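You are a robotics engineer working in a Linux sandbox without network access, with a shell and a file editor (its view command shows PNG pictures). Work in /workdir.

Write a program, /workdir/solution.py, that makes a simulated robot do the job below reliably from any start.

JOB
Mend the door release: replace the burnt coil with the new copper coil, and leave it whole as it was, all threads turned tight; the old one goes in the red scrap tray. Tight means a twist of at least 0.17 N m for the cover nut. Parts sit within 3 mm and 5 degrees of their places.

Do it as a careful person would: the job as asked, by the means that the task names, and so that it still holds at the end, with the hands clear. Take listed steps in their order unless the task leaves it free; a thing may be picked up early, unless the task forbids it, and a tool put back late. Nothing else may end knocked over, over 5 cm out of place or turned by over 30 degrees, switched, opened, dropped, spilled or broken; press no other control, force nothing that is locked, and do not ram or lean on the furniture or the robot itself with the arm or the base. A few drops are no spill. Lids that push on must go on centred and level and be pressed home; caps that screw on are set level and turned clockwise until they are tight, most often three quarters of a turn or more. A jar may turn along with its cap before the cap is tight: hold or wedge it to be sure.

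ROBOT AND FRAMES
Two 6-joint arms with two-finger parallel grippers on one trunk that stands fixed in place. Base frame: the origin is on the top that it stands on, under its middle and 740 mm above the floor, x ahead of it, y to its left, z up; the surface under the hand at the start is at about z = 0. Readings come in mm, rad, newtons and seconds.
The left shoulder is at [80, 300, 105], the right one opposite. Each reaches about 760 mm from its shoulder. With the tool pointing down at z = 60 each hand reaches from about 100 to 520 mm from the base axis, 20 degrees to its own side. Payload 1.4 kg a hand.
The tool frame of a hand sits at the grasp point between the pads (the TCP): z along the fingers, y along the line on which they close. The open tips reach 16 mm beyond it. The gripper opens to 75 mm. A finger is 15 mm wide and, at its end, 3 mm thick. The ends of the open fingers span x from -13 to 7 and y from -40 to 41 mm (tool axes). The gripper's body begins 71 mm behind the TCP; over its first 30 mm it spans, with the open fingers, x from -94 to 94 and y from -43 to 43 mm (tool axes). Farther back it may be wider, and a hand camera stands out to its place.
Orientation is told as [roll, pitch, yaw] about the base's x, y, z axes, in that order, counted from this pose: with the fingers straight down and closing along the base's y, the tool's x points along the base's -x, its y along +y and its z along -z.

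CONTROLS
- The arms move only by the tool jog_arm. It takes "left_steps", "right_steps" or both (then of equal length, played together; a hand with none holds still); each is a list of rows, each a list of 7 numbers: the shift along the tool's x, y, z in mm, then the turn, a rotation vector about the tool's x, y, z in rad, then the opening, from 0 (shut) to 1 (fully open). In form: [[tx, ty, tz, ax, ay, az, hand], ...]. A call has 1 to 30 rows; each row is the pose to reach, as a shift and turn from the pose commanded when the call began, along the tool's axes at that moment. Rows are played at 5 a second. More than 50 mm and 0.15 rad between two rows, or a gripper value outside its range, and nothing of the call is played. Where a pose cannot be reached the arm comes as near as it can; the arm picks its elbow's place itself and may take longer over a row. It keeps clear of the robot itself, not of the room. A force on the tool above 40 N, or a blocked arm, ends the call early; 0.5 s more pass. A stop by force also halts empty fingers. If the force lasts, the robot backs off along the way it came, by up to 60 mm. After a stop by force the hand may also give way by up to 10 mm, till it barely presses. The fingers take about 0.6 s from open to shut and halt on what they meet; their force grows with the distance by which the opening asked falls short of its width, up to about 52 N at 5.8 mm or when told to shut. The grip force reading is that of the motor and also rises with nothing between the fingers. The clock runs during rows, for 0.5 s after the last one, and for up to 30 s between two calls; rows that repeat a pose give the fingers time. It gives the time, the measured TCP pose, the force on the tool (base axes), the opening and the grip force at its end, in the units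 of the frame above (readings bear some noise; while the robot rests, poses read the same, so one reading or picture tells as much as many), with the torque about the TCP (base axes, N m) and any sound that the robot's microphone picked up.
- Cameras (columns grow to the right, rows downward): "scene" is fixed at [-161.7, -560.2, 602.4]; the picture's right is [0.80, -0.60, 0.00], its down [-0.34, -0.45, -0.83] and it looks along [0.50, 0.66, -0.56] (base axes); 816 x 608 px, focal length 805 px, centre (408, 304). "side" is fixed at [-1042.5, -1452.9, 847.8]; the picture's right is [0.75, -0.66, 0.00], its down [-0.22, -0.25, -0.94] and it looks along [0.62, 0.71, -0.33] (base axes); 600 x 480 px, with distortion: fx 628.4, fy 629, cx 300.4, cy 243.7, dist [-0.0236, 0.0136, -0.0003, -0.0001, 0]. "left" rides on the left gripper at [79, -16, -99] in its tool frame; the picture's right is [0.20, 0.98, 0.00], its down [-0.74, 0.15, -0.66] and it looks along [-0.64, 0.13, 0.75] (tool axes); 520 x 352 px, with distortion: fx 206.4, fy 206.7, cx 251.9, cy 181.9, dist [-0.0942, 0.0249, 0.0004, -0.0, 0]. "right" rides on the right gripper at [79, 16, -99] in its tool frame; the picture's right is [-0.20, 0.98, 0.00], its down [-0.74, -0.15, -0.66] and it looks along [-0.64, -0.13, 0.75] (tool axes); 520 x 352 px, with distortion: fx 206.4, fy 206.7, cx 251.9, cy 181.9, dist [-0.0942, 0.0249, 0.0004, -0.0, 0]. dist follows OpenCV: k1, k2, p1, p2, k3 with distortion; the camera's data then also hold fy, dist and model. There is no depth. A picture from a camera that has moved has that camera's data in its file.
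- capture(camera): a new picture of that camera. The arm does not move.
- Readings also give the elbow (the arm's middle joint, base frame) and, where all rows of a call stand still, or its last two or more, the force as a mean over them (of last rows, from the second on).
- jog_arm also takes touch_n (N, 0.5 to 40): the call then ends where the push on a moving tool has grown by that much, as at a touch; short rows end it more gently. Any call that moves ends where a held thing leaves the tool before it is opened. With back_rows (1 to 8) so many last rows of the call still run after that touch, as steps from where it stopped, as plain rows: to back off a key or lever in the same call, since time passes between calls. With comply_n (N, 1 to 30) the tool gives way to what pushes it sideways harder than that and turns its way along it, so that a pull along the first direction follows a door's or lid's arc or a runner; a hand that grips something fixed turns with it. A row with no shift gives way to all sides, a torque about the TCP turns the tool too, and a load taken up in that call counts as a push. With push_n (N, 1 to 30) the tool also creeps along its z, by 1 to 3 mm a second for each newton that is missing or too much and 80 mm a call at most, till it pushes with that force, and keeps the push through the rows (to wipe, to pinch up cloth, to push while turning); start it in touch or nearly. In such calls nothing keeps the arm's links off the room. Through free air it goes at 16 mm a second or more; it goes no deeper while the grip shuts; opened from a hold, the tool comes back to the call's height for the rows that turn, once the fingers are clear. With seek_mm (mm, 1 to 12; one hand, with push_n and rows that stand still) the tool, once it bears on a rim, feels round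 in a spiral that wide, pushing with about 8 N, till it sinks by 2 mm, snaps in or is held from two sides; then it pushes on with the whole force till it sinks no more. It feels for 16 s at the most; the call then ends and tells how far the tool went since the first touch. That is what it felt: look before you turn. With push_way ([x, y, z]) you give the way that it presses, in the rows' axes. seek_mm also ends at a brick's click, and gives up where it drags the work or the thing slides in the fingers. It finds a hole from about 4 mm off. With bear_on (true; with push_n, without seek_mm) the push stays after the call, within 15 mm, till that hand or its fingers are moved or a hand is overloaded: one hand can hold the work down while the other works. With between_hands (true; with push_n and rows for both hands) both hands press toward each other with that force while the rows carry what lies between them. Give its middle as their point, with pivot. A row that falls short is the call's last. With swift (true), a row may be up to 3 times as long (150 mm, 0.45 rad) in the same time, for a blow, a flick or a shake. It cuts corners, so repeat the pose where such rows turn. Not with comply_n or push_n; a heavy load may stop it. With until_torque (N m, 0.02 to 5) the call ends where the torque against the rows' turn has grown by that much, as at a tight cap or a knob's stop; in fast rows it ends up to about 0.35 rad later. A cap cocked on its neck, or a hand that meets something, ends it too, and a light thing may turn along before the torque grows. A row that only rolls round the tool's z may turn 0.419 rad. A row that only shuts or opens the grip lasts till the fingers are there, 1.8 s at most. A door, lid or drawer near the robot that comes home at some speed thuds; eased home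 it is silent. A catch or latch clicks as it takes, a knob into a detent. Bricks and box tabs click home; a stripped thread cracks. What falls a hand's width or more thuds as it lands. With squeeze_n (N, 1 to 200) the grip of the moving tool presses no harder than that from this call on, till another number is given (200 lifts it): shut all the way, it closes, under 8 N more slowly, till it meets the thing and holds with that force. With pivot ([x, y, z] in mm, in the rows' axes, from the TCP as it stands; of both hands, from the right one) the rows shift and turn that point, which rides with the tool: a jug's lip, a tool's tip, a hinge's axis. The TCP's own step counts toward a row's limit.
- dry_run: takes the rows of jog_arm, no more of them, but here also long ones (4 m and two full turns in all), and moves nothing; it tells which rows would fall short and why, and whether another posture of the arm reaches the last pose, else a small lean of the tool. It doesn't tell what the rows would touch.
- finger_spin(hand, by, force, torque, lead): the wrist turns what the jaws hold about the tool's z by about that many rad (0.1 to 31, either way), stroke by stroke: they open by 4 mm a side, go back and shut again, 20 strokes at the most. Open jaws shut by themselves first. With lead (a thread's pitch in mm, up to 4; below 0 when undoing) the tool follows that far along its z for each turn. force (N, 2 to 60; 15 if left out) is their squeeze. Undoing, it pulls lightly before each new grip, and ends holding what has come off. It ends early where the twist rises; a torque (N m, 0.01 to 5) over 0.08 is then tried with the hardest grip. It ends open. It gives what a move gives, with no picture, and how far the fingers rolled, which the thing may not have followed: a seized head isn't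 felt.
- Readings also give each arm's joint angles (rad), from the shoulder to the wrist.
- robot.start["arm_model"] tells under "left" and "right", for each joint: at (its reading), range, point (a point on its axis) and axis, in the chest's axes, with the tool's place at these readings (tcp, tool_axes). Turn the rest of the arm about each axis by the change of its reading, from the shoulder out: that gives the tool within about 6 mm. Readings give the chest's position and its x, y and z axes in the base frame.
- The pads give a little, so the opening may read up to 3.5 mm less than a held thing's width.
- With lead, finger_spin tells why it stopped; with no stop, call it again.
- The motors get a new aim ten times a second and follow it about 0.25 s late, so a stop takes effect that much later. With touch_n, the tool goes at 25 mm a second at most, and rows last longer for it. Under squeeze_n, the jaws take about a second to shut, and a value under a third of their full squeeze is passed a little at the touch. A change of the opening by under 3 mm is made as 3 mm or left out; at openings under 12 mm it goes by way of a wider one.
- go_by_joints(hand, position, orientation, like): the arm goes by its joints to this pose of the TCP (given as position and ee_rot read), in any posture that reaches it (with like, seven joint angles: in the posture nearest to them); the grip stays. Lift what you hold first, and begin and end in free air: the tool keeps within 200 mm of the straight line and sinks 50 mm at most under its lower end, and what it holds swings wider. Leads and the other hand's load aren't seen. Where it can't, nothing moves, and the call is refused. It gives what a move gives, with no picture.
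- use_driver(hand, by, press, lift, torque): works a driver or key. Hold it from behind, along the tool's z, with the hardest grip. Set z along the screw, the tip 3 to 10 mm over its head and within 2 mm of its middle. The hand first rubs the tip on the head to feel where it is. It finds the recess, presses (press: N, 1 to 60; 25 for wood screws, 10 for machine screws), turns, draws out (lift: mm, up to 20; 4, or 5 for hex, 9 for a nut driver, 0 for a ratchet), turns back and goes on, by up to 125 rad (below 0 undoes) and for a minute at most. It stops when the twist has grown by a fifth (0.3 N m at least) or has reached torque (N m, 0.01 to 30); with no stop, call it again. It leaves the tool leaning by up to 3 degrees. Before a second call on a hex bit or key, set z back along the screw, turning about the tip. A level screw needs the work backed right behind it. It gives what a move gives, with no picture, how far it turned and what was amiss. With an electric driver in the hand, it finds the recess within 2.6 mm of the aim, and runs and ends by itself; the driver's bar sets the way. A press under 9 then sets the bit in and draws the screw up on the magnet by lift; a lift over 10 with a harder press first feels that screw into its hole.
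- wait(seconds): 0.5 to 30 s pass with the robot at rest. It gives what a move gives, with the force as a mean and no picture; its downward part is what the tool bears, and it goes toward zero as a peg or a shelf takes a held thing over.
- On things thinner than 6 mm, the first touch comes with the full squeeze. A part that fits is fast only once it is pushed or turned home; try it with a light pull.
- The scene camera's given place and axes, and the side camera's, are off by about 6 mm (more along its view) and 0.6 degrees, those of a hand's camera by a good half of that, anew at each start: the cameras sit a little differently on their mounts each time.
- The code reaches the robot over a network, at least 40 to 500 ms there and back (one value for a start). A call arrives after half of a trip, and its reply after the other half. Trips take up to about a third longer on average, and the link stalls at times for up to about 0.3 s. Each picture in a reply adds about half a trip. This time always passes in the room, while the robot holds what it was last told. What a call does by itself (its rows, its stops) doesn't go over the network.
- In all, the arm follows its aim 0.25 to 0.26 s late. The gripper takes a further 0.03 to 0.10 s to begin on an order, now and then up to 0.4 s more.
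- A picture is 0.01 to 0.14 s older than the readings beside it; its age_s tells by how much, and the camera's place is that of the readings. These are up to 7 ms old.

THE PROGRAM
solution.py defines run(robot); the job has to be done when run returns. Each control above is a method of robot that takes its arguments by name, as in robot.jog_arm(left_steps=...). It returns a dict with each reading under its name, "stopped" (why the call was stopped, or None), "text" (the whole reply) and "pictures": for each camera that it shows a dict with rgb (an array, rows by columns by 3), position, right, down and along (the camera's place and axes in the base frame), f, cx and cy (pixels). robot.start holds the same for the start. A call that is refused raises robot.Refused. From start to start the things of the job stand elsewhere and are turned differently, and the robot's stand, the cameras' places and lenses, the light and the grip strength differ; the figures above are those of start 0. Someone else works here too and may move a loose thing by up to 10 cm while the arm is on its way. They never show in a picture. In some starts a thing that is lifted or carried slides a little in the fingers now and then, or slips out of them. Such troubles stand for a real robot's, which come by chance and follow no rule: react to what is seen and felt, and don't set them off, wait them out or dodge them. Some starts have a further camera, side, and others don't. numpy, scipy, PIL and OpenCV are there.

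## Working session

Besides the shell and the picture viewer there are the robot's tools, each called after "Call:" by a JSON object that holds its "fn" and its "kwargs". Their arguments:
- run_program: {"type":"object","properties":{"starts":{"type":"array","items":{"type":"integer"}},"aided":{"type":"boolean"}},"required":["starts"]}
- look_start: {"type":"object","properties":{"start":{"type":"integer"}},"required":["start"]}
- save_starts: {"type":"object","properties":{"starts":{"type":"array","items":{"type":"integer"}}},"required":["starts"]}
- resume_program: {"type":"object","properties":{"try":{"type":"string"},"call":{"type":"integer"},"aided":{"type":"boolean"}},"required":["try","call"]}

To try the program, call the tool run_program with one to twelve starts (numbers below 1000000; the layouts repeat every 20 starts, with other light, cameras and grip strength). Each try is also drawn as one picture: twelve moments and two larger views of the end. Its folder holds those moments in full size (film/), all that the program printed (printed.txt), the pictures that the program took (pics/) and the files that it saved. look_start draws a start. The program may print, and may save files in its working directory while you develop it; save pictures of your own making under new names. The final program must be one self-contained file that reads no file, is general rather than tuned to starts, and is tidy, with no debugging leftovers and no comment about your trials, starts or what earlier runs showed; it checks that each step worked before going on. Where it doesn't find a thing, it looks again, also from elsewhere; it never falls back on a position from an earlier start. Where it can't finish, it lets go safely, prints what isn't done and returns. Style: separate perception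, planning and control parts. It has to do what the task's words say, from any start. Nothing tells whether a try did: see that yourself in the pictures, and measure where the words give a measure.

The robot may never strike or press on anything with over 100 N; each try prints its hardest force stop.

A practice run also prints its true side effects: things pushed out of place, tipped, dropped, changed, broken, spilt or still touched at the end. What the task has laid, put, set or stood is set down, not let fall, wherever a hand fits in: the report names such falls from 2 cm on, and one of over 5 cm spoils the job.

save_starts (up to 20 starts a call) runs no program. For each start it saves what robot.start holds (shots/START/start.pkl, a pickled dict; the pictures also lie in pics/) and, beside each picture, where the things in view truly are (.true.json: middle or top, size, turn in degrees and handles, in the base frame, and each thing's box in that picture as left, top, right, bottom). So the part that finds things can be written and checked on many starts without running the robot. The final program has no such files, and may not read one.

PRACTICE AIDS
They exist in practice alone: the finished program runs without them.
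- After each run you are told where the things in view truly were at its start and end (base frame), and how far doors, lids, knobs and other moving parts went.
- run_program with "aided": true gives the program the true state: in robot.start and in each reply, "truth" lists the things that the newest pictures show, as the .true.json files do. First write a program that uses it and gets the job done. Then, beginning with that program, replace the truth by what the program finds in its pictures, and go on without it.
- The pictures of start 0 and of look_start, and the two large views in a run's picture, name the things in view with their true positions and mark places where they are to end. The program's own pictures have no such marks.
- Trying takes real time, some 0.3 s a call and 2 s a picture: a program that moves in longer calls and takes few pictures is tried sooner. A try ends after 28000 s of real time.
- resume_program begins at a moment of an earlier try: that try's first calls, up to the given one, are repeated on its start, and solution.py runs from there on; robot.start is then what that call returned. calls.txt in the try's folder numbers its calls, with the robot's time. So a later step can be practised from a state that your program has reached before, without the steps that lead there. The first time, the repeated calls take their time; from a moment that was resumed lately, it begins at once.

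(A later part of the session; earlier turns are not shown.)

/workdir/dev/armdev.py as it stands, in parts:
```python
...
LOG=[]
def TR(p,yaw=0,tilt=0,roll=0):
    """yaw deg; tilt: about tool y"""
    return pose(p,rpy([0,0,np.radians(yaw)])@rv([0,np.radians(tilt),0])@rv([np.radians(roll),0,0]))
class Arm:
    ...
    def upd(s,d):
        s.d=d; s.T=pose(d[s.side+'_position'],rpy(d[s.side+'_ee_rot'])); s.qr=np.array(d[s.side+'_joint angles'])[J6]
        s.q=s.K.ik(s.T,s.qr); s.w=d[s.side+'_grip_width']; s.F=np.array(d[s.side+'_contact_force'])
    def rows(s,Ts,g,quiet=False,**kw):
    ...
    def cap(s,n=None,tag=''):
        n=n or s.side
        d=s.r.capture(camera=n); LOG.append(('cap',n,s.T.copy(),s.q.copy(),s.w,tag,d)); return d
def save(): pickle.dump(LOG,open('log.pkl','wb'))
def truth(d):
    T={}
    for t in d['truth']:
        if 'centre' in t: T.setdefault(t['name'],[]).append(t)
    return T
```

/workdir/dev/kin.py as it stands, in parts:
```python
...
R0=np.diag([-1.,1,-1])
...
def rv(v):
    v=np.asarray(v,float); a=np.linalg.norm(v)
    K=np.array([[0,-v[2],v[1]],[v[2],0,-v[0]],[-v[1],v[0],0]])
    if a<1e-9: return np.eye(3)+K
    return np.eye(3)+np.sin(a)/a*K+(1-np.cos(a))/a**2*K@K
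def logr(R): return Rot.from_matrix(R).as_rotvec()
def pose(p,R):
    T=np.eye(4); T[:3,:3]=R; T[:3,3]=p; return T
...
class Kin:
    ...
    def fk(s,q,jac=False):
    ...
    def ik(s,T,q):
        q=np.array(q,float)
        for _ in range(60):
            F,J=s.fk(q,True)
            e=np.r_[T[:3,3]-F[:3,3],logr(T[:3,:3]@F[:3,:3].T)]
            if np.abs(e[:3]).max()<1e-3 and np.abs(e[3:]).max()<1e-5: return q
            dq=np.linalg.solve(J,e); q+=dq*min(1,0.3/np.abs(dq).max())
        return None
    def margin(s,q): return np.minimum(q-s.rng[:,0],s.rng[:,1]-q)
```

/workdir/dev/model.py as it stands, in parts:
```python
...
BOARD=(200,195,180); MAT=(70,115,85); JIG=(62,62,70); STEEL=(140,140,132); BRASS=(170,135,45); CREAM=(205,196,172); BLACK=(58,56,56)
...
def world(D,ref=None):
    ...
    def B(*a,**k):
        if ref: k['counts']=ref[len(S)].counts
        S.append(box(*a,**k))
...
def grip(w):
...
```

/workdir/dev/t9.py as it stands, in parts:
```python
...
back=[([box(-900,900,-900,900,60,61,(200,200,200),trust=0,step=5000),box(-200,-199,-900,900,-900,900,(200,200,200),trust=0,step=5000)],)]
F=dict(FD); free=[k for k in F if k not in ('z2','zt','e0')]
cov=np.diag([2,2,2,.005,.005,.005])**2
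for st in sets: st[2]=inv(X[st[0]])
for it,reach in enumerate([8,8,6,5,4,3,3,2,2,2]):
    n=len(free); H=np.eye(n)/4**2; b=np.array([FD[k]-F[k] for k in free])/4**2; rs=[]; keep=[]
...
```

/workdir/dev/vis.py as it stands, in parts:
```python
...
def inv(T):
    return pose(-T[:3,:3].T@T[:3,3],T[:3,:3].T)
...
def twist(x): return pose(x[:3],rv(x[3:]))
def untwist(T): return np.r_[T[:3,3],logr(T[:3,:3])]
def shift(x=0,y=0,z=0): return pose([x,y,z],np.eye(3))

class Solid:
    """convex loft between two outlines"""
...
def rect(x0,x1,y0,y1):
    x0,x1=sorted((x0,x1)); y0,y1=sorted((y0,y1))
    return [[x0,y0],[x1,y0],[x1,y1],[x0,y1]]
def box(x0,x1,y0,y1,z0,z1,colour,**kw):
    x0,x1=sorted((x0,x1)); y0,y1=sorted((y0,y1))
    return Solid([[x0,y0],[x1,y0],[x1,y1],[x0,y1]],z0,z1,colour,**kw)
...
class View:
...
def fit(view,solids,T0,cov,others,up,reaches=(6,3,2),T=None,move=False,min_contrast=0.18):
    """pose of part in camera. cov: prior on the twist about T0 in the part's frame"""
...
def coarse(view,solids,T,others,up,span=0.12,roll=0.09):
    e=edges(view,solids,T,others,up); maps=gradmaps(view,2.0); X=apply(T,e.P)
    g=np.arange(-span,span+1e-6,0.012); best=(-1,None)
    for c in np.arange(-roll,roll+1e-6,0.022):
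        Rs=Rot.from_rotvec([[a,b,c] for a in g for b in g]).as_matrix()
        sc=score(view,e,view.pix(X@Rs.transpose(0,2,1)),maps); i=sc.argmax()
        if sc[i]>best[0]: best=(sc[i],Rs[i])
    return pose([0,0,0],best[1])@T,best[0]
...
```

View /workdir/dev/a.png

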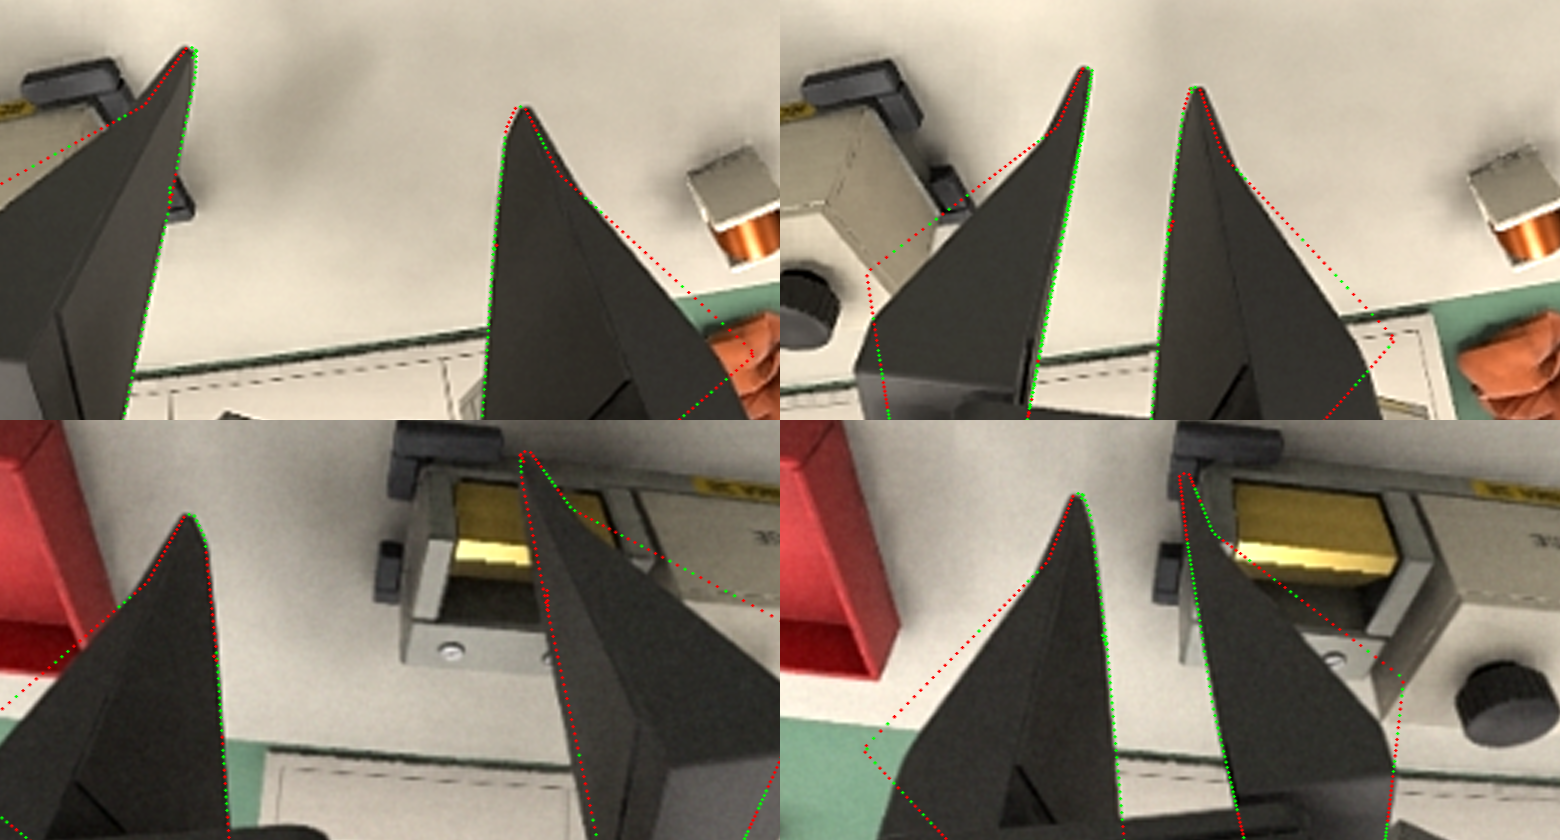

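```bash
cd /workdir/dev; cat > t10.py <<'E'
import pickle,glob
from model import *
np.set_printoptions(precision=2,suppress=True,linewidth=220)
for f in sorted(glob.glob('../runs/004_*/log.pkl'))[:4]:
    L=pickle.load(open(f,'rb')); st=L[0][1]
    for side in ('left','right'):
        K=Kin(st['arm_model'][side]); A=[];B=[]; qr=None
        for e in L:
            if e[0]=='go' and e[1]==side: qr=np.array(e[5][side+'_joint angles'])[J6]
            if e[0]=='cap' and e[1]==side:
                v=View(e[-1]['pictures'][side]); A.append(untwist(inv(e[2])@v.read)); B.append(untwist(inv(K.fk(qr))@v.read))
        A=np.array(A)*[1,1,1,1e3,1e3,1e3];B=np.array(B)*[1,1,1,1e3,1e3,1e3]
        print(side,A.mean(0),A.std(0),B.mean(0),B.std(0))
        if f.endswith('start1/log.pkl') and side=='left': print(A)
for s in range(8):
    st=pickle.load(open(f'../shots/{s}/start.pkl','rb'))
    print([untwist(inv(pose(st[side+'_position'],rpy(st[side+'_ee_rot'])))@View(st['pictures'][side]).read)*[1,1,1,1e3,1e3,1e3] for side in ('left','right')])
E
python3 t10.py
```

```text
left [  77.73  -16.68 -100.04 -599.48 -486.74 1303.37] [0.34 1.04 0.21 1.24 1.37 1.14] [  77.77  -16.65 -100.09 -599.44 -486.38 1303.01] [0.33 0.96 0.18 1.05 1.15 1.45]
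[[  77.33  -16.16 -100.19 -598.   -486.31 1304.16]
 [  77.77  -15.73  -99.97 -598.84 -487.21 1303.51]
 [  77.63  -15.29  -99.8  -598.78 -489.25 1302.47]
 [  77.63  -15.57  -99.92 -598.32 -486.94 1303.85]
 [  78.47  -14.5  -100.33 -597.02 -490.34 1304.72]
 [  77.19  -16.74  -99.76 -600.2  -485.7  1301.34]
 [  77.28  -16.41  -99.68 -600.37 -487.16 1303.95]
 [  78.11  -17.81  -99.95 -601.91 -485.85 1301.09]
 [  77.89  -17.86  -99.92 -601.17 -485.84 1303.9 ]
 [  78.18  -17.34 -100.05 -598.78 -485.4  1305.39]
 [  77.67  -17.46 -100.23 -600.18 -485.86 1302.96]
 [  77.76  -17.55 -100.13 -599.77 -486.22 1303.37]
 [  77.67  -17.55 -100.33 -599.76 -486.06 1302.82]
 [  77.65  -17.59 -100.33 -599.54 -486.27 1303.64]]
right [  78.94   16.73  -98.85 -515.97 -631.62 1689.31] [0.26 0.24 0.22 0.97 0.95 1.63] [  78.98   16.73  -98.87 -515.44 -631.18 1689.57] [0.34 0.28 0.29 1.53 1.34 1.35]
left [  79.48  -15.59  -99.94 -599.48 -488.54 1303.55] [0.52 0.58 0.18 0.99 1.23 1.81] [  79.5   -15.76  -99.92 -599.01 -488.34 1304.16] [0.38 0.4  0.23 1.19 1.11 2.07]
right [  80.25   16.41  -98.22 -514.53 -632.25 1689.43] [0.16 0.32 0.23 1.29 1.36 2.22] [  80.12   16.35  -98.2  -514.38 -632.25 1689.62] [0.26 0.32 0.28 1.39 1.58 2.29]
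left [  79.98  -16.85 -100.02 -599.19 -488.7  1305.59] [0.66 0.74 0.27 1.15 0.87 1.98] [  80.05  -16.78 -100.02 -599.27 -488.51 1305.46] [0.64 0.73 0.24 1.11 0.87 1.77]
right [  78.87   16.05  -98.96 -514.46 -633.61 1691.63] [0.36 0.26 0.2  1.17 1.17 1.8 ] [  78.97   15.98  -98.95 -514.21 -633.3  1691.81] [0.37 0.26 0.23 0.87 1.36 1.46]
left [  78.08  -15.87  -99.8  -601.23 -487.66 1303.87] [0.57 0.64 0.15 1.51 0.64 2.09] [  78.14  -15.88  -99.9  -601.21 -487.55 1304.11] [0.58 0.69 0.15 1.39 0.85 1.96]
right [  79.05   16.66  -99.07 -515.9  -633.73 1689.16] [0.23 0.31 0.23 1.12 1.49 1.93] [  79.01   16.57  -99.06 -516.11 -633.78 1689.18] [0.24 0.25 0.22 1.53 1.38 2.16]
[array([  78.08,  -17.  ,  -99.61, -601.75, -489.21, 1302.87]), array([  79.14,   16.68,  -99.06, -516.78, -633.12, 1688.65])]
[array([  78.16,  -17.71,  -99.84, -601.41, -486.45, 1302.34]), array([  79.17,   16.94,  -98.96, -514.64, -632.19, 1689.84])]
[array([  80.05,  -14.78, -100.16, -598.95, -488.75, 1304.62]), array([  79.01,   15.85,  -98.86, -515.26, -631.93, 1691.64])]
[array([  79.22,  -14.99,  -99.86, -598.04, -488.78, 1303.87]), array([  79.26,   16.07,  -99.08, -515.13, -633.  , 1689.48])]
[array([  78.34,  -17.7 , -100.09, -599.14, -488.97, 1304.42]), array([  79.07,   17.07,  -98.7 , -513.41, -633.31, 1689.92])]
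[array([  79.37,  -15.6 ,  -99.6 , -598.43, -486.21, 1304.14]), array([  78.9 ,   15.93,  -98.87, -513.04, -631.75, 1689.59])]
[array([  80.04,  -16.89,  -99.78, -599.46, -488.94, 1303.72]), array([  78.73,   16.27,  -99.03, -515.2 , -632.53, 1689.76])]
[array([  78.2 ,  -15.95,  -99.94, -602.05, -489.48, 1303.89]), array([  79.24,   16.  ,  -99.08, -517.95, -631.62, 1690.69])]
```

```bash
cd /workdir/dev; sed -i "s/^FD=.*/FD=dict(zt=16,a0=6,b0=-2,t0=2.3,z1=-5,a1=5,b1=-19,t1=5.5,z2=-50,a2=2,b2=-57,t2=23,e0=0,e1=0.3,e2=2.5)/" model.py; sed -i "s/\[8,8,6,5,4,3,3,2,2,2\]/[10,10,8,8,6,6,5,4,3,3,2,2,2,2]/; s/^cov=.*/cov=np.diag([2.5,2.5,2.5,.004,.004,.004])**2/; s/not in ('z2','zt','e0')/not in ('zt',)/" t9.py; python3 t9.py
```

```text
left [ 78.8756 -16.1045 -99.9184  -0.5997  -0.488    1.3041]
right [ 79.2321  16.4347 -98.8875  -0.5152  -0.6326   1.6898]
0.3016009987631355 {'zt': 16.0, 'a0': 6.2, 'b0': -5.58, 't0': 2.82, 'z1': -4.54, 'a1': 6.06, 'b1': -24.01, 't1': 5.26, 'z2': -48.75, 'a2': 6.66, 'b2': -62.98, 't2': 22.86, 'e0': -0.1, 'e1': 0.43, 'e2': 3.07}
left [-3.13 -0.96 -0.36 -0.19 -0.11  0.17]
right [ 0.85 -2.18 -0.65 -0.32 -0.04  0.02]
left [-4.04  2.85 -0.15  0.08  0.05 -0.  ]
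right [ 1.51  0.96  2.51  0.16 -0.09 -0.12]
left [ 1.45 -1.91 -8.64  0.1   0.02 -0.19]
right [-1.37  0.57  0.96 -0.05  0.38 -0.09]
left [ 4.43 -0.66 -6.31  0.25  0.25 -0.02]
right [-1.39 -1.02 -2.26  0.17  0.02  0.14]
left [-0.44 -0.52  0.04  0.17 -0.37  0.27]
right [ 0.7  -2.16  3.76 -0.01 -0.08  0.14]
left [-0.72  3.36 -6.02 -0.23  0.2  -0.31]
right [-0.04 -0.45 -6.17  0.37  0.04 -0.07]
left [-4.63 -0.16 -2.73  0.26  0.13  0.15]
right [-0.38  0.9  -7.23  0.15  0.02 -0.19]
left [ 1.47  1.72 -3.86 -0.28  0.01 -0.14]
right [ 2.32 -0.45 -4.43  0.12  0.18  0.  ]
```

View /workdir/dev/a.png

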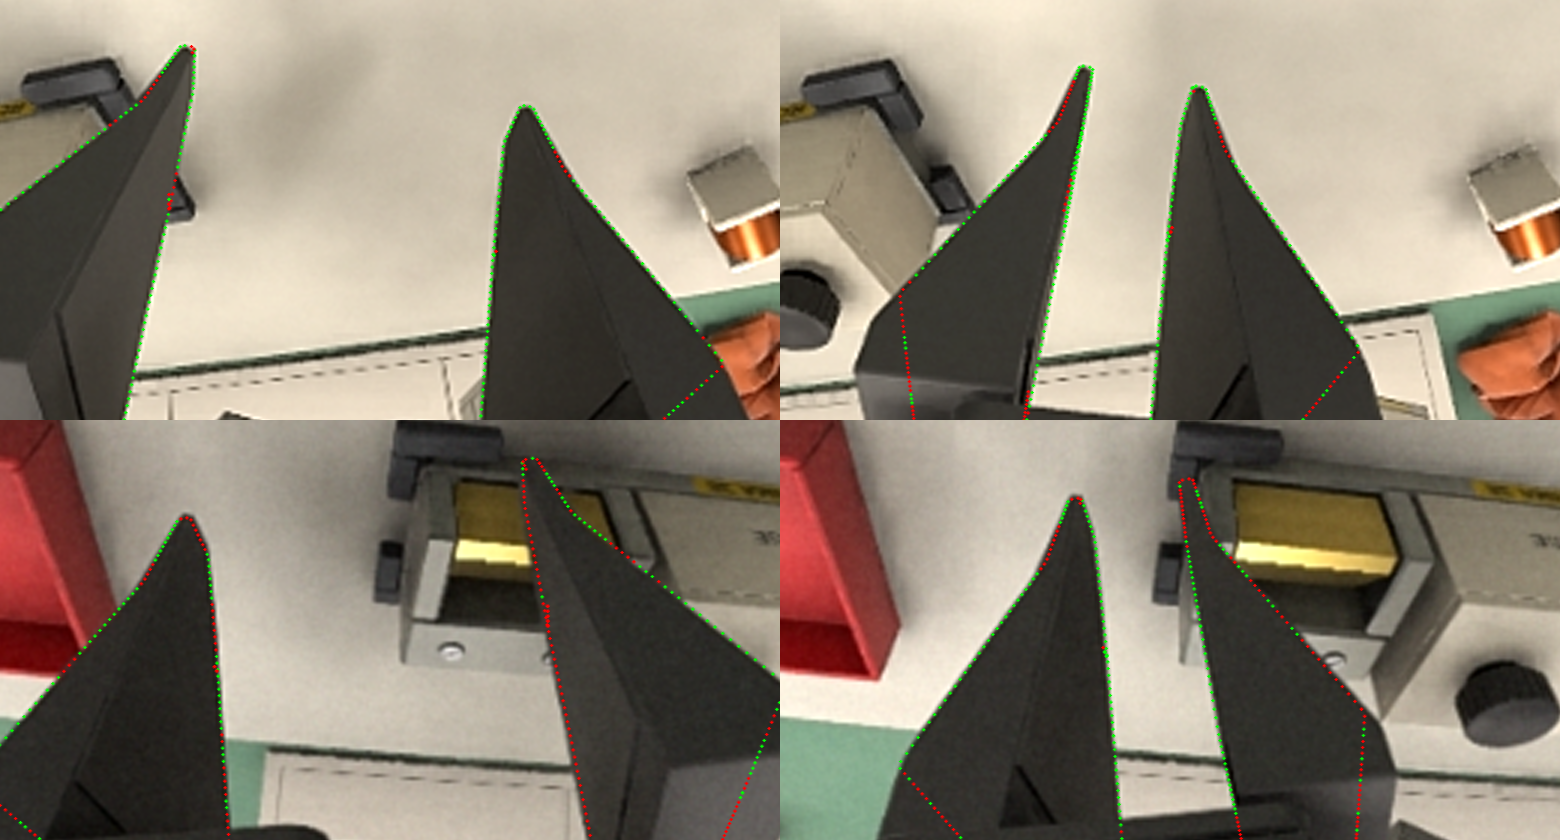

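```bash
cd /workdir/dev; python3 - <<'E'
s=open('model.py').read()
a=s.index('FD=dict')
s=s[:a]+'''FD=dict(zt=16,a0=6,b0=-5,t0=2.8,z1=0,a1=6,b1=-19,t1=4.5,z2=-10,a2=6,b2=-28,t2=7.5,z3=-45,a3=6,b3=-60,t3=21.5,e0=0,e1=0.1,e2=0.6,e3=2.5)
def fingers(F,w,ref=None,trust=1):
    S=[]; g=lambda k:F[k]
    for s in (-1,1):
        def sec(i): return rect(g('b%d'%i),g('a%d'%i),s*(w/2+g('e%d'%i)),s*(w/2+g('t%d'%i)))
        for lo,hi,z0,z1,tr in ((1,0,F['z1'],F['zt'],trust),(2,1,F['z2'],F['z1'],trust),(3,2,F['z3'],F['z2'],0.5*trust if trust>0 else trust)):
            S.append(Solid(sec(lo),z0,z1,(50,50,50),top=sec(hi),step=1.5,trust=tr,counts=ref[len(S)].counts if ref else None))
        S.append(box(-80,9,s*(w/2-1),s*(w/2+30),-75,-40,(50,50,50),trust=-1,step=500))
    return S
'''
open('model.py','w').write(s)
E
sed -i "s/not in ('zt',)/not in ('zt','z3')/; s/\[10,10,8,8,6,6,5,4,3,3,2,2,2,2\]/[10,8,6,6,5,4,3,3,2,2,2,2,2,2,2,2]/" t9.py; python3 t9.py
```

```text
left [ 78.8756 -16.1045 -99.9184  -0.5997  -0.488    1.3041]
right [ 79.2321  16.4347 -98.8875  -0.5152  -0.6326   1.6898]
0.29381362090168656 {'zt': 16.0, 'a0': 4.77, 'b0': -5.39, 't0': 2.32, 'z1': 11.11, 'a1': 6.29, 'b1': -9.59, 't1': 3.03, 'z2': -5.46, 'a2': 5.46, 'b2': -24.16, 't2': 5.37, 'z3': -45.0, 'a3': 7.19, 'b3': -58.78, 't3': 19.28, 'e0': 0.25, 'e1': -0.05, 'e2': 0.38, 'e3': 2.71}
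left [-2.55 -0.93  0.83 -0.21 -0.14  0.22]
right [ 0.44 -2.62  3.35 -0.01  0.12  0.15]
left [-3.37  2.83  0.84 -0.01 -0.07  0.05]
right [ 1.96  0.88  4.35  0.25  0.04 -0.08]
left [ 2.09 -1.9  -7.44  0.03 -0.02 -0.12]
right [-0.6   0.67  1.79  0.02  0.18 -0.04]
left [ 5.05 -0.67 -5.09  0.11  0.17 -0.02]
right [-0.67 -0.95 -1.46  0.12 -0.03  0.13]
left [-0.29 -0.41  3.15 -0.04  0.04  0.1 ]
right [ 1.33 -2.12  4.71 -0.01 -0.11  0.11]
left [-0.04  3.38 -4.85 -0.3   0.12 -0.23]
right [ 0.65 -0.4  -5.16  0.31  0.06 -0.05]
left [-3.99 -0.21 -1.57  0.12  0.01  0.09]
right [ 0.24  0.92 -6.14  0.17 -0.02 -0.16]
left [ 2.07  1.72 -2.65 -0.34 -0.01 -0.14]
right [ 3.06 -0.4  -3.4   0.14  0.17 -0.01]
```

View /workdir/dev/a.png

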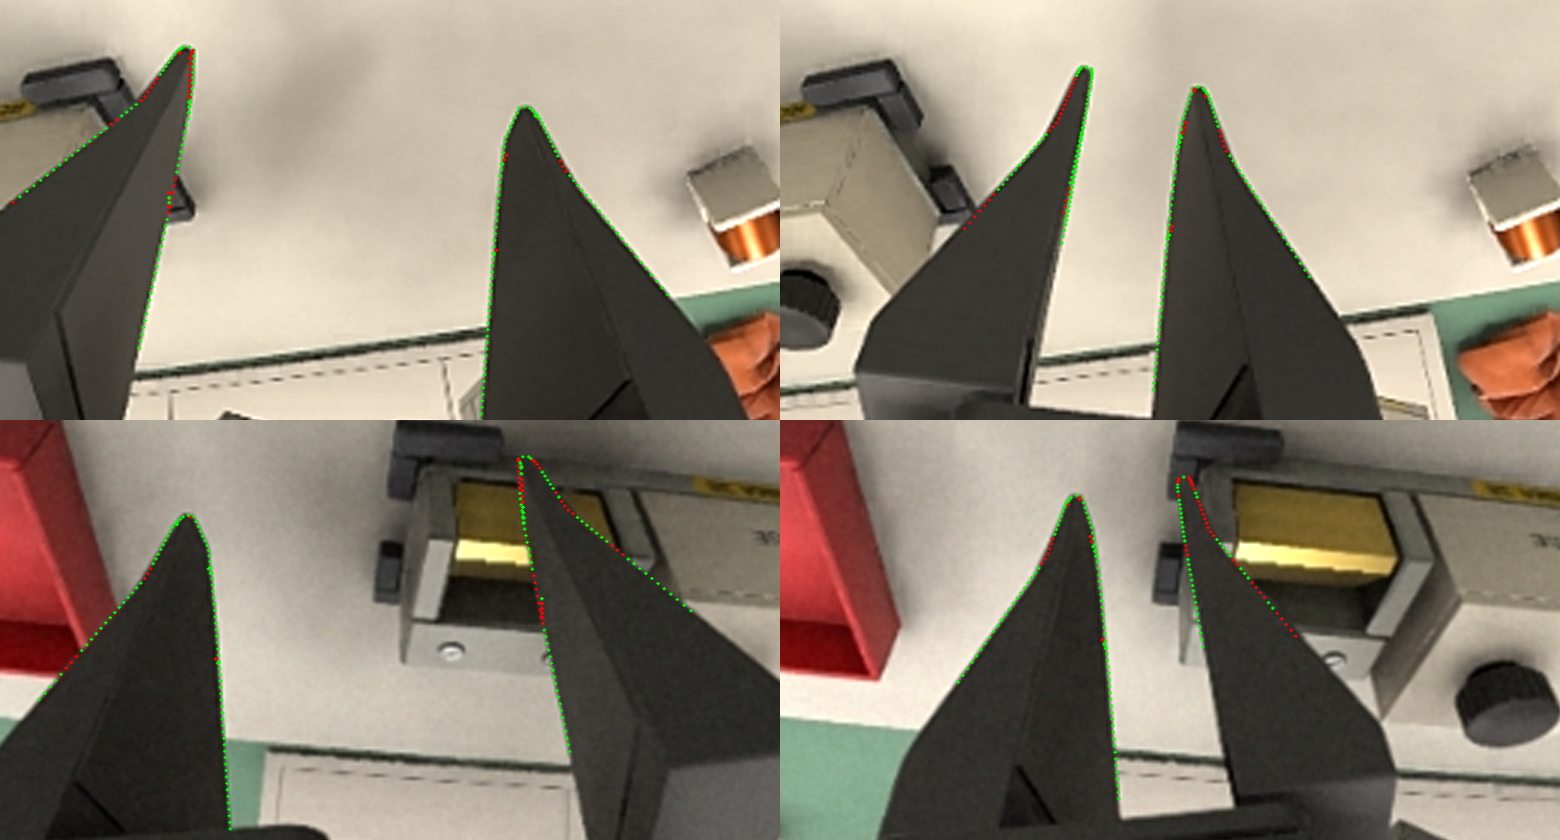

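```bash
cd /workdir/dev; cat > t11.py <<'E'
import pickle,glob
from model import *
np.set_printoptions(precision=0,suppress=True,linewidth=220)
for f in sorted(glob.glob('../runs/004_*/log.pkl')):
    L=pickle.load(open(f,'rb')); st=L[0][1]
    for side in ('left','right'):
        G=[e for e in L if e[0]=='go' and e[1]==side]
        qc=np.array([e[3] for e in G]); q=np.array([np.array(e[5][side+'_joint angles'])[J6] for e in G])
        dq=np.diff(qc,axis=0); lag=(qc-q)[1:]*1000; out=''
        for j in range(6):
            p=lag[dq[:,j]>0.07,j]; m=lag[dq[:,j]<-0.07,j]
            out+=' | %3.0f±%2.0f %3.0f±%2.0f'%(p.mean(),p.std(),m.mean(),m.std())
        print(f[12:-8],side[0],out)
E
python3 t11.py 2>/dev/null
```

```text
start1 l  |   6± 2  -4± 1 |  15± 2 -20± 3 |  17± 2 -22± 2 |  27± 2 -23± 3 |  20± 1 -22± 2 |  21± 4 -22± 2
start1 r  |   5± 2  -2± 2 |  21± 3 -26± 6 |  18± 2 -22± 4 |  20± 2 -21± 1 |  21± 1 -23± 2 |   7±18 -20± 2
start11 l  |   8± 2  -3± 3 |  18± 5 -22± 4 |  17± 2 -24± 5 |  28± 1 -25± 2 |  20± 4 -19± 2 |  17± 4 -15± 4
start11 r  |   6± 2  -6± 4 |  27± 7 -24± 9 |  16± 6 -35±14 |  32± 7 -19± 5 |  18± 1 -26± 3 |  12±15 -19± 3
start14 l  |   8± 3  -1± 5 |  22± 3 -25± 5 |  18± 2 -25± 1 |  18± 4 -24± 1 |  19± 1 -20± 1 |  19± 5 -15± 5
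start14 r  |   4± 1   3± 3 |  21± 4 -32± 4 |  14± 7 -22± 8 |  21± 6 -18± 2 |  19± 3 -21± 0 |  21± 3 -16± 5
start24 l  |   7± 2   0± 2 |  18± 5 -20± 6 |  18± 1 -20± 5 |  15± 2 -22± 1 |  19± 2 -21± 2 |  22± 4 -16± 3
start24 r  |   9± 1  -5± 2 |  25± 2 -28± 6 |  20± 4 -27± 1 |  25± 2 -25± 7 |  23± 0 -23± 1 |  13±15 -20± 2
start3 l  |   9± 1  -3± 4 |  25± 2 -22± 3 |  15± 4 -28± 4 |  22± 1 -19± 6 |  19± 1 -16± 1 |  23± 2 -18± 3
start3 r  |   9± 2  -3± 4 |  24± 2 -20± 1 |  14± 2 -27± 4 |  27± 2 -22± 3 |  20± 1 -20± 1 |  18± 2 -17± 3
start4 l  |   5± 3  -5± 3 |  18± 8 -26± 3 |  22± 3 -24±11 |  17± 1 -20± 5 |  16± 0 -23± 1 |  18± 2 -20± 4
start4 r  |  11± 1  -2± 5 |  23± 3 -28± 6 |  20± 4 -25± 6 |  21± 4 -23± 5 |  24± 0 -23± 3 |  12±17 -17± 4
start5 l  |  10± 1  -3± 3 |  23± 4 -26± 5 |  18± 2 -24± 6 |  23± 4 -23± 5 |  17± 1 -19± 2 |  22± 4 -18± 5
start5 r  |   6± 0  -4± 2 |  24± 5 -31± 5 |  16± 2 -28± 6 |  19± 4 -18± 5 |  16± 0 -23± 2 |  23± 0 -18± 3
start7 l  |   7± 0  -4± 1 |  23± 3 -27± 4 |  17± 5 -19± 5 |  25± 1 -22± 3 |  13± 1 -15± 1 |  21± 2 -19± 2
start7 r  |  12± 2  -3± 2 |  19± 5 -22± 1 |  16± 4 -23± 5 |  26± 3 -26± 2 |  18± 1 -18± 2 |  25± 3 -19± 5
```

```bash
cd /workdir
cat > dev/dev2.py <<'E'
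import pickle
from armdev import *
from model import *
F_,X_=pickle.load(open('/workdir/dev/F.pkl','rb'))
DD=pickle.load(open('/workdir/dev/D2.pkl','rb'))[0]
for k in ('jz','pz','hz','hz2','nz0','nz1','cz'): DD[k]+=0.78
WALL=world(DD); WALL[1]=box(DD['bx0'],DD['bx1'],DD['by0'],DD['by1'],0,8.78,BOARD,step=6)
STATIC=WALL[:-5]; COVER=WALL[-5:-4]; NUTB=WALL[-4:-2]; NUTA=WALL[-2:]
BACK=[box(-900,900,-900,900,60,61,(200,200,200),trust=0,step=5000),box(-200,-199,-900,900,-900,900,(200,200,200),trust=0,step=5000)]
LAG=np.array([.005,.023,.021,.022,.02,.019]); BIAS=np.array([.002,-.002,-.003,0,-.001,0])
class Hand(Arm):
    def __init__(s,robot,side,c,model=None):
        super().__init__(robot,side,model); s.X=X_[side].copy(); s.dq=np.zeros(6); s.W=shift(c[0],c[1]); s.parts=WALL; s.sg=np.zeros(6); s.extra=[]
    def __getstate__(s): return {k:v for k,v in s.__dict__.items() if k not in('r','d','v','info')}
    def true(s): return inv(s.W)@s.K.fk(s.q+s.dq)
    def calib(s):
        v=View(s.cap(tag='calib')['pictures'][s.side]); T0=inv(X_[s.side])
        T,C,info=fit(v,fingers(F_,s.w),T0,np.diag([3,3,3,.003,.003,.003])**2,[(BACK,T0)],-T0[:3,2],(10,8,6,4,3,2),min_contrast=.5)
        s.X=inv(T); print('mount',np.round(untwist(X_[s.side]@T),2),round(info['good'],2))
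    def look(s,first=False,tag='look',say=True):
        d=s.cap(tag=tag); v=View(d['pictures'][s.side]); T0=inv(s.true()@s.X); up=T0[:3,2]; oth=[(grip(s.w),inv(s.X))]+[(p,inv(s.X)@G) for p,G in s.extra]; T=T0
        if first: T,sc=coarse(v,s.parts,T0,oth,up,.15)
        T,C,info=fit(v,s.parts,T,np.diag([15,15,15,.08,.08,.08])**2,oth,up,(8,5,3,2))
        tool=inv(T)@inv(s.X); old=s.true(); s.dq=s.K.ik(s.W@tool,s.q)-s.q; s.v=v; s.info=info; s.truth=truth(d)
        LOG.append(('pose',len(LOG)-1,T,s.X,s.w))
        if say: print('look',np.round(tool[:3,3],1),np.round(np.degrees(Rot.from_matrix(tool[:3,:3]@R0).as_euler('xyz')),1),'jump',np.round(tool[:3,3]-old[:3,3],1),'good %.2f n %d'%(info['good'],info['n']))
        return tool
    def move(s,G,g=None,step=20,hold=2,comp=1.0,**kw):
        """G: true tool pose in release frame"""
        g=s.g if g is None else g; A=s.true()
        dp=G[:3,3]-A[:3,3]; dr=logr(A[:3,:3].T@G[:3,:3])
        n=int(max(1,np.ceil(np.linalg.norm(dp)/step),np.ceil(np.linalg.norm(dr)/0.085)))
        q=s.q+s.dq; Q=[s.q]
        for i in range(1,n+1):
            q=s.K.ik(s.W@pose(A[:3,3]+dp*i/n,A[:3,:3]@rv(dr*i/n)),q)
            if q is None or s.K.margin(q-s.dq).min()<0.028: raise RuntimeError('unreachable %s %s'%(G[:3,3],None if q is None else s.K.margin(q-s.dq)))
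            Q.append(q-s.dq)
        Ts=[]; ref=Q[0].copy(); sg=np.zeros(6)
        for q in Q[1:]:
            d=q-ref; m=np.abs(d)>0.002; sg[m]=np.sign(d[m]); ref[m]=q[m]
            Ts.append(s.K.fk(q+BIAS+comp*LAG*sg))
        Ts=Ts+[Ts[-1]]*hold
        full=[]; P=s.C
        for T in Ts:
            D=untwist(inv(P)@T); k=int(np.ceil(max(np.linalg.norm(D[:3])/48,np.linalg.norm(D[3:])/.145,1e-6)))
            full+=[P@twist(D*i/k) for i in range(1,k+1)]; P=T
        for i in range(0,len(full),30): d=s.rows(full[i:i+30],g,quiet=True,**kw)
        return d
    def call(s,name,**kw):
        d=getattr(s.r,name)(**kw); s.upd(d); LOG.append(('call',name,kw,d))
        print(name,kw,'->',[l for l in d['text'].split('\n') if not l.startswith(('left_','right_','chest','left joints','right joints'))],'F',s.F,'w',s.w,'true',np.round(s.true()[:3,3],1))
        return d
    def resync(s):
        s.call('go_by_joints',hand=s.side,position=s.d[s.side+'_position'],orientation=s.d[s.side+'_ee_rot'],like=s.d[s.side+'_joint angles']) if 0 else None
    def show(s,*names):
        for n in names:
            for t in s.truth.get(n,[]): print('   ',n,np.array(t['centre'])-s.W[:3,3],t['size'],t['yaw'],t['tilt'])
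def checkpoint(name,*hands):
    pickle.dump(hands,open(name+'.pkl','wb')); print('CHECKPOINT',name,'after call',sum(e[0] in('go','cap','call') for e in LOG))
def restore(robot,path):
    hs=pickle.load(open(path,'rb'))
    for h in hs: h.r=robot
    return hs
E
cat > solution.py <<'E'
import sys; sys.path.insert(0,'/workdir/dev')
from dev2 import *
def run(robot):
  try:
    c=np.array(truth(robot.start)['release cover'][0]['centre'])
    L=Hand(robot,'left',c)
    L.move(TR([-20,200,90],0)); L.calib()
    L.move(TR([0,80,120],-30)); L.look(True)
    for i in range(2): L.move(TR([0,32,102],-30),0.55); L.look()
    L.move(TR([0,32,81],-30),step=5); L.look(); L.show('cover nut')
    checkpoint('c1',L)
    for i in range(8):
        L.call('finger_spin',hand='left',by=-3.0,lead=-2,force=30); L.look(); L.show('cover nut')
        if L.w<25: break
  finally: save()
E
```

```text
(no output)
```

Call:
{"fn": "run_program", "kwargs": {"starts": [4], "aided": true}}

```text
start 4: the program ran to its end; ended at 250 s after 20 calls; force stops 0; side effects: none; picture: runs/005_start4/film.png
truly, at the start (base frame, mm): copper coil middle [402.0, 213.0, 22.0], turned 16.0 degrees; release cover middle [285.0, 60.0, 41.0], turned -90.0 degrees; cover nut middle [285.0, 92.0, 70.0], turned -90.0 degrees; cover nut middle [285.0, 28.0, 70.0], turned -90.0 degrees; red scrap tray top [305.0, -215.0, 12.0], turned -90.0 degrees; red scrap tray middle [305.0, -215.0, 22.0], turned -90.0 degrees; yellow duster middle [567.0, -372.0, 21.0], its own corners [[652.0, -328.0, 1.0], [613.0, -416.0, 1.0], [617.0, -401.0, 3.0], [511.0, -282.0, 1.0]], 22% lying open; release leaflet middle [560.0, 101.0, 133.0], turned -89.0 degrees; orange t-shirt middle [567.0,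 483.0, 44.0], its own corners (two of the hem, then the upper outer ends) [[473.0, 475.0, 4.0], [577.0, 502.0, 2.0], [486.0, 354.0, 12.0], [498.0, 542.0, 1.0]], the middle of its top edge [677.0, 451.0, 4.0], 12% lying open; repair board middle [305.0, 50.0, 8.0], turned -90.0 degrees; release body middle [285.0, 30.0, 40.0], turned -90.0 degrees
truly, at the end (base frame, mm): copper coil middle [402.0, 213.0, 22.0], turned 16.0 degrees; release cover middle [285.0, 60.0, 41.0], turned -90.0 degrees; cover nut middle [285.0, 92.0, 70.0], turned -64.0 degrees; cover nut middle [285.0, 28.0, 70.0], turned -90.0 degrees; red scrap tray top [305.0, -215.0, 12.0], turned -90.0 degrees; repair board middle [305.0, 50.0, 8.0], turned -90.0 degrees; release body middle [285.0, 30.0, 40.0], turned -90.0 degrees; red scrap tray middle [305.0, -215.0, 22.0], turned -90.0 degrees; yellow duster middle [567.0, -372.0, 21.0], its own corners [[652.0, -328.0, 1.0], [613.0, -416.0, 1.0], [617.0, -401.0, 3.0], [511.0, -282.0, 1.0]], 22% lying open; release leaflet middle [560.0, 101.0, 133.0], turned -89.0 degrees
  -1.6 -32.4] jump [-1.  -2.4 -0.4] good 0.82 n 223
look [  4.9  29.3 102.4] [ -0.2  -0.2 -29.9] jump [ 0.7  1.1 -1. ] good 0.88 n 234
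look [ 0.6 31.3 99.3] [  0.1   0.3 -29.6] jump [-0.8 -1.  -0.5] good 0.87 n 226
look [ 0.7 32.1 80.2] [ -0.   -0.3 -30.4] jump [ 0.3 -0.   0.1] good 0.84 n 211
    cover nut [ 0. 32. 70.] [23.0, 23.0, 16.0] -90.0 0
    cover nut [  0. -32.  70.] [23.0, 23.0, 16.0] -90.0 0
CHECKPOINT c1 after call 10
finger_spin {'hand': 'left', 'by': -3.0, 'lead': -2, 'force': 30} -> ['time_s: 82.1', 'fingers rolled: -1.623', 'strokes: 5'] F [0.4 0.3 2.6] w 74.9 true [-0.3 36.5 67.1]
look [-0.4 34.3 69.4] [ 0.6 -0.4 82.6] jump [-0.1 -2.1  2.3] good 0.92 n 111
    cover nut [ 0. 32. 70.] [23.0, 23.0, 16.0] -1.0 0
    cover nut [  0. -32.  70.] [23.0, 23.0, 16.0] -90.0 0
finger_spin {'hand': 'left', 'by': -3.0, 'lead': -2, 'force': 30} -> ['time_s: 138.1', 'fingers rolled: -0.052', 'strokes: 3', 'stopped: the arm has no room for the strokes'] F [ 2.9 -2.5  6.1] w 55.9 true [ 0.  38.9 60.9]
look [-0.1 38.7 61.4] [ 1.7 -0.5 83.1] jump [-0.1 -0.1  0.6] good 0.89 n 116
    cover nut [ 0. 32. 70.] [23.0, 23.0, 16.0] -1.0 0
    cover nut [  0. -32.  70.] [23.0, 23.0, 16.0] -90.0 0
finger_spin {'hand': 'left', 'by': -3.0, 'lead': -2, 'force': 30} -> ['time_s: 191.1', 'fingers rolled: -0.052', 'strokes: 3', 'stopped: the arm has no room for the strokes'] F [ 2.6 -2.5  6.1] w 55.9 true [ 0.3 41.3 47.3]
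look [ 0.1 41.1 47.2] [ 2.9 -1.3 82.6] jump [-0.2 -0.2 -0.1] good 0.77 n 112
    cover nut [ 1. 32. 70.] [23.0, 23.0, 16.0] -2.0 0
    cover nut [  0. -32.  70.] [23.0, 23.0, 16.0] -90.0 0
finger_spin {'hand': 'left', 'by': -3.0, 'lead': -2, 'force': 30} -> ['time_s: 244.1', 'stopped: the force on the tool changed by as much as was asked; the commanded pose is now the measured one', 'fingers rolled: -0.035', 'strokes: 2'] F [-4.6  2.8 -1.3] w 74.9 true [ 8.4 38.9 78.8]
look [10.4 40.1 78.6] [ 0.9  1.4 83.9] jump [ 2.1  1.2 -0.2] good 0.93 n 136
    cover nut [ 0. 32. 70.] [23.0, 23.0, 16.0] -1.0 0
    cover nut [  0. -32.  70.] [23.0, 23.0, 16.0] -90.0 0
finger_spin {'hand': 'left', 'by': -3.0, 'lead': -2, 'force': 30} -> ['time_s: 249.7', 'fingers rolled: 0.0', 'strokes: 0', 'stopped: the jaws are shut, and hold nothing'] F [-1.8  2.8  0. ] w 0.0 true [13.4 44.8 79.2]
look [13.9 45.5 79.3] [ 1.2 -0.5 84.7] jump [0.4 0.8 0.1] good 0.97 n 142
    cover nut [ 0. 32. 70.] [23.0, 23.0, 16.0] -64.0 0
    cover nut [  0. -32.  70.] [23.0, 23.0, 16.0] -90.0 0
```

```bash
cd /workdir; cat > solution.py <<'E'
import sys; sys.path.insert(0,'/workdir/dev')
from dev2 import *
def turn(L,p,a,b,dz=0,g=None,**kw):
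    n=int(np.ceil(abs(b-a)/110))
    for i in range(1,n+1):
        L.move(TR([p[0],p[1],p[2]+dz*i/n],a+(b-a)*i/n),g,hold=0 if i<n else 2,**kw)
        print('   at',np.round(L.true()[:3,3],1),'lag',np.round((L.qc-L.q)*1000),'F',L.F,'M',L.d['left_ft_torque'],'w',L.w,L.d['left_grasp_force'])
def run(robot):
  try:
    L,=restore(robot,'/workdir/runs/005_start4/c1.pkl')
    z=80
    turn(L,[0,32,z],-30,-145); L.look()
    for i in range(8):
        L.move(TR([0,32,z],-145)); L.look()
        L.rows([L.C]*6,0.0,squeeze_n=25); L.look(); L.show('cover nut')
        turn(L,[0,32,z],-145,60,1.0); z0=L.look()[2,3]; L.show('cover nut')
        L.move(TR([0,32,z0+8],60)); z1=L.look()[2,3]; L.show('cover nut')
        if z1-z0>4: break
        L.move(TR([0,32,z0],60))
        L.rows([L.C]*3,0.55); z=z0
        turn(L,[0,32,z],60,-145); L.look()
    L.move(TR([0,32,105],60)); L.look(); L.show('cover nut')
    checkpoint('c2',L)
  finally: save()
E
```

```text
(no output)
```

Call:
{"fn": "resume_program", "kwargs": {"try": "005_start4", "call": 10, "aided": true}}

```text
start 4: the program crashed; ended at 291 s after 115 calls; force stops 0; side effects: none; picture: runs/006_start4/film.png
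truly, at the start (base frame, mm): copper coil middle [402.0, 213.0, 22.0], turned 16.0 degrees; release cover middle [285.0, 60.0, 41.0], turned -90.0 degrees; cover nut middle [285.0, 92.0, 70.0], turned -90.0 degrees; cover nut middle [285.0, 28.0, 70.0], turned -90.0 degrees; red scrap tray top [305.0, -215.0, 12.0], turned -90.0 degrees; red scrap tray middle [305.0, -215.0, 22.0], turned -90.0 degrees; yellow duster middle [567.0, -372.0, 21.0], its own corners [[652.0, -328.0, 1.0], [613.0, -416.0, 1.0], [617.0, -401.0, 3.0], [511.0, -282.0, 1.0]], 22% lying open; release leaflet middle [560.0, 101.0, 133.0], turned -89.0 degrees; orange t-shirt middle [567.0, 483.0, 44.0], its own corners (two of the hem, then the upper outer ends) [[473.0, 475.0, 4.0], [577.0, 502.0, 2.0], [486.0, 354.0, 12.0], [498.0, 542.0, 1.0]], the middle of its top edge [677.0, 451.0, 4.0], 12% lying open; repair board middle [305.0, 50.0, 8.0], turned -90.0 degrees; release body middle [285.0, 30.0, 40.0], turned -90.0 degrees
truly, at the end (base frame, mm): copper coil middle [402.0, 213.0, 22.0], turned 16.0 degrees; release cover middle [285.0, 60.0, 41.0], turned -90.0 degrees; cover nut middle [284.0, 92.0, 74.0], turned 103.0 degrees; cover nut middle [285.0, 28.0, 70.0], turned -90.0 degrees; red scrap tray top [305.0, -215.0, 12.0], turned -90.0 degrees; repair board middle [305.0, 50.0, 8.0], turned -90.0 degrees; release body middle [285.0, 30.0, 40.0], turned -90.0 degrees; red scrap tray middle [305.0, -215.0, 22.0], turned -90.0 degrees; yellow duster middle [567.0, -372.0, 21.0], its own corners [[652.0, -328.0, 1.0], [613.0, -416.0, 1.0], [617.0, -401.0, 3.0], [511.0, -282.0, 1.0]], 22% lying open; release leaflet middle [560.0, 101.0, 133.0], turned -89.0 degrees
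1] M [-0.05, -0.1, 0.09] w 41.0 0.1
   at [ 2.  33.6 80.7] lag [  7. -20.  12. -15. -17. -18.] F [ 5.  -5.5  2.7] M [0.12, 0.01, 0.1] w 40.7 0.0
look [ 4.6 35.9 79.8] [  -0.7    0.1 -144.9] jump [ 2.5  2.2 -0.9] good 0.69 n 167
look [-1.1 30.8 79.9] [   0.2    0.2 -145. ] jump [-0.2 -0.2  0.2] good 0.68 n 191
left t 261.9 cmd [279.1  92.5  80.3] err [ 2.6  2.5 -1.9] dq [-0.002  0.021 -0.013  0.016  0.017 -0.011] F [ 4.5 -2.9  1. ] w 22.4 None []
look [-2.2 30.5 79.7] [   0.4    0.  -144.9] jump [-0.5 -0.1 -0.3] good 0.79 n 198
    cover nut [-1. 32. 74.] [23.0, 23.0, 16.0] -100.0 0
    cover nut [  0. -32.  70.] [23.0, 23.0, 16.0] -90.0 0
   at [ 3.8 31.4 80.9] lag [ -4.  19. -19.  29. -10.  38.] F [-5.2  4.8  0.1] M [0.06, -0.07, -0.11] w 22.4 25.5
   at [ 2.6 35.5 80.2] lag [  3. -21.  13. -15. -36.  26.] F [ 6.4 -2.4  2.2] M [0.07, -0.11, -0.12] w 22.0 24.6
look [ 1.2 34.9 80.6] [-0.9 -1.4 60. ] jump [-1.4 -0.5  0.4] good 0.91 n 131
    cover nut [-1. 32. 74.] [23.0, 23.0, 16.0] 103.0 0
    cover nut [  0. -32.  70.] [23.0, 23.0, 16.0] -90.0 0
look [ 1.3 34.9 80.8] [ 0.  -1.4 59.8] jump [ 0.5 -1.8 -0. ] good 0.90 n 134
    cover nut [-1. 32. 75.] [23.0, 23.0, 16.0] 103.0 0
    cover nut [  0. -32.  70.] [23.0, 23.0, 16.0] -90.0 0
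left t 279.0 cmd [285.4  94.1  77.1] err [0.8 4.6 1.3] dq [ 0.003 -0.001 -0.01   0.02   0.031  0.001] F [ 4.5 -1.5  4.9] w 41.0 None []
   at [-2.7 31.9 80.8] lag [  5.  18. -21.  11. -17. -33.] F [-5.1  4.6 -2.3] M [0.07, -0.1, 0.1] w 41.0 0.0
   at [ 2.4 33.2 81.2] lag [  4. -22.  13. -15.  -3. -13.] F [ 5.2 -5.2  2.1] M [0.07, 0.08, 0.1] w 41.0 0.0
look [ 4.  35.  80.1] [  -0.7    0.4 -145.5] jump [ 1.6  1.8 -1.2] good 0.67 n 171
Traceback (most recent call last):
  File "solution.py", line 22, in run
    L.move(TR([0,32,105],60)); L.look(); L.show('cover nut')
    ~~~~~~^^^^^^^^^^^^^^^^^^^
  File "/workdir/dev/dev2.py", line 36, in move
    if q is None or s.K.margin(q-s.dq).min()<0.028: raise RuntimeError('unreachable %s %s'%(G[:3,3],None if q is None else s.K.margin(q-s.dq)))
                                                    ^^^^^^^^^^^^^^^^^^^^^^^^^^^^^^^^^^^^^^^^^^^^^^^^^^^^^^^^^^^^^^^^^^^^^^^^^^^^^^^^^^^^^^^^^^^
RuntimeError: unreachable [  0.  32. 105.] [ 2.1678  1.603   1.1296  0.3608  1.5325 -0.0113]
```

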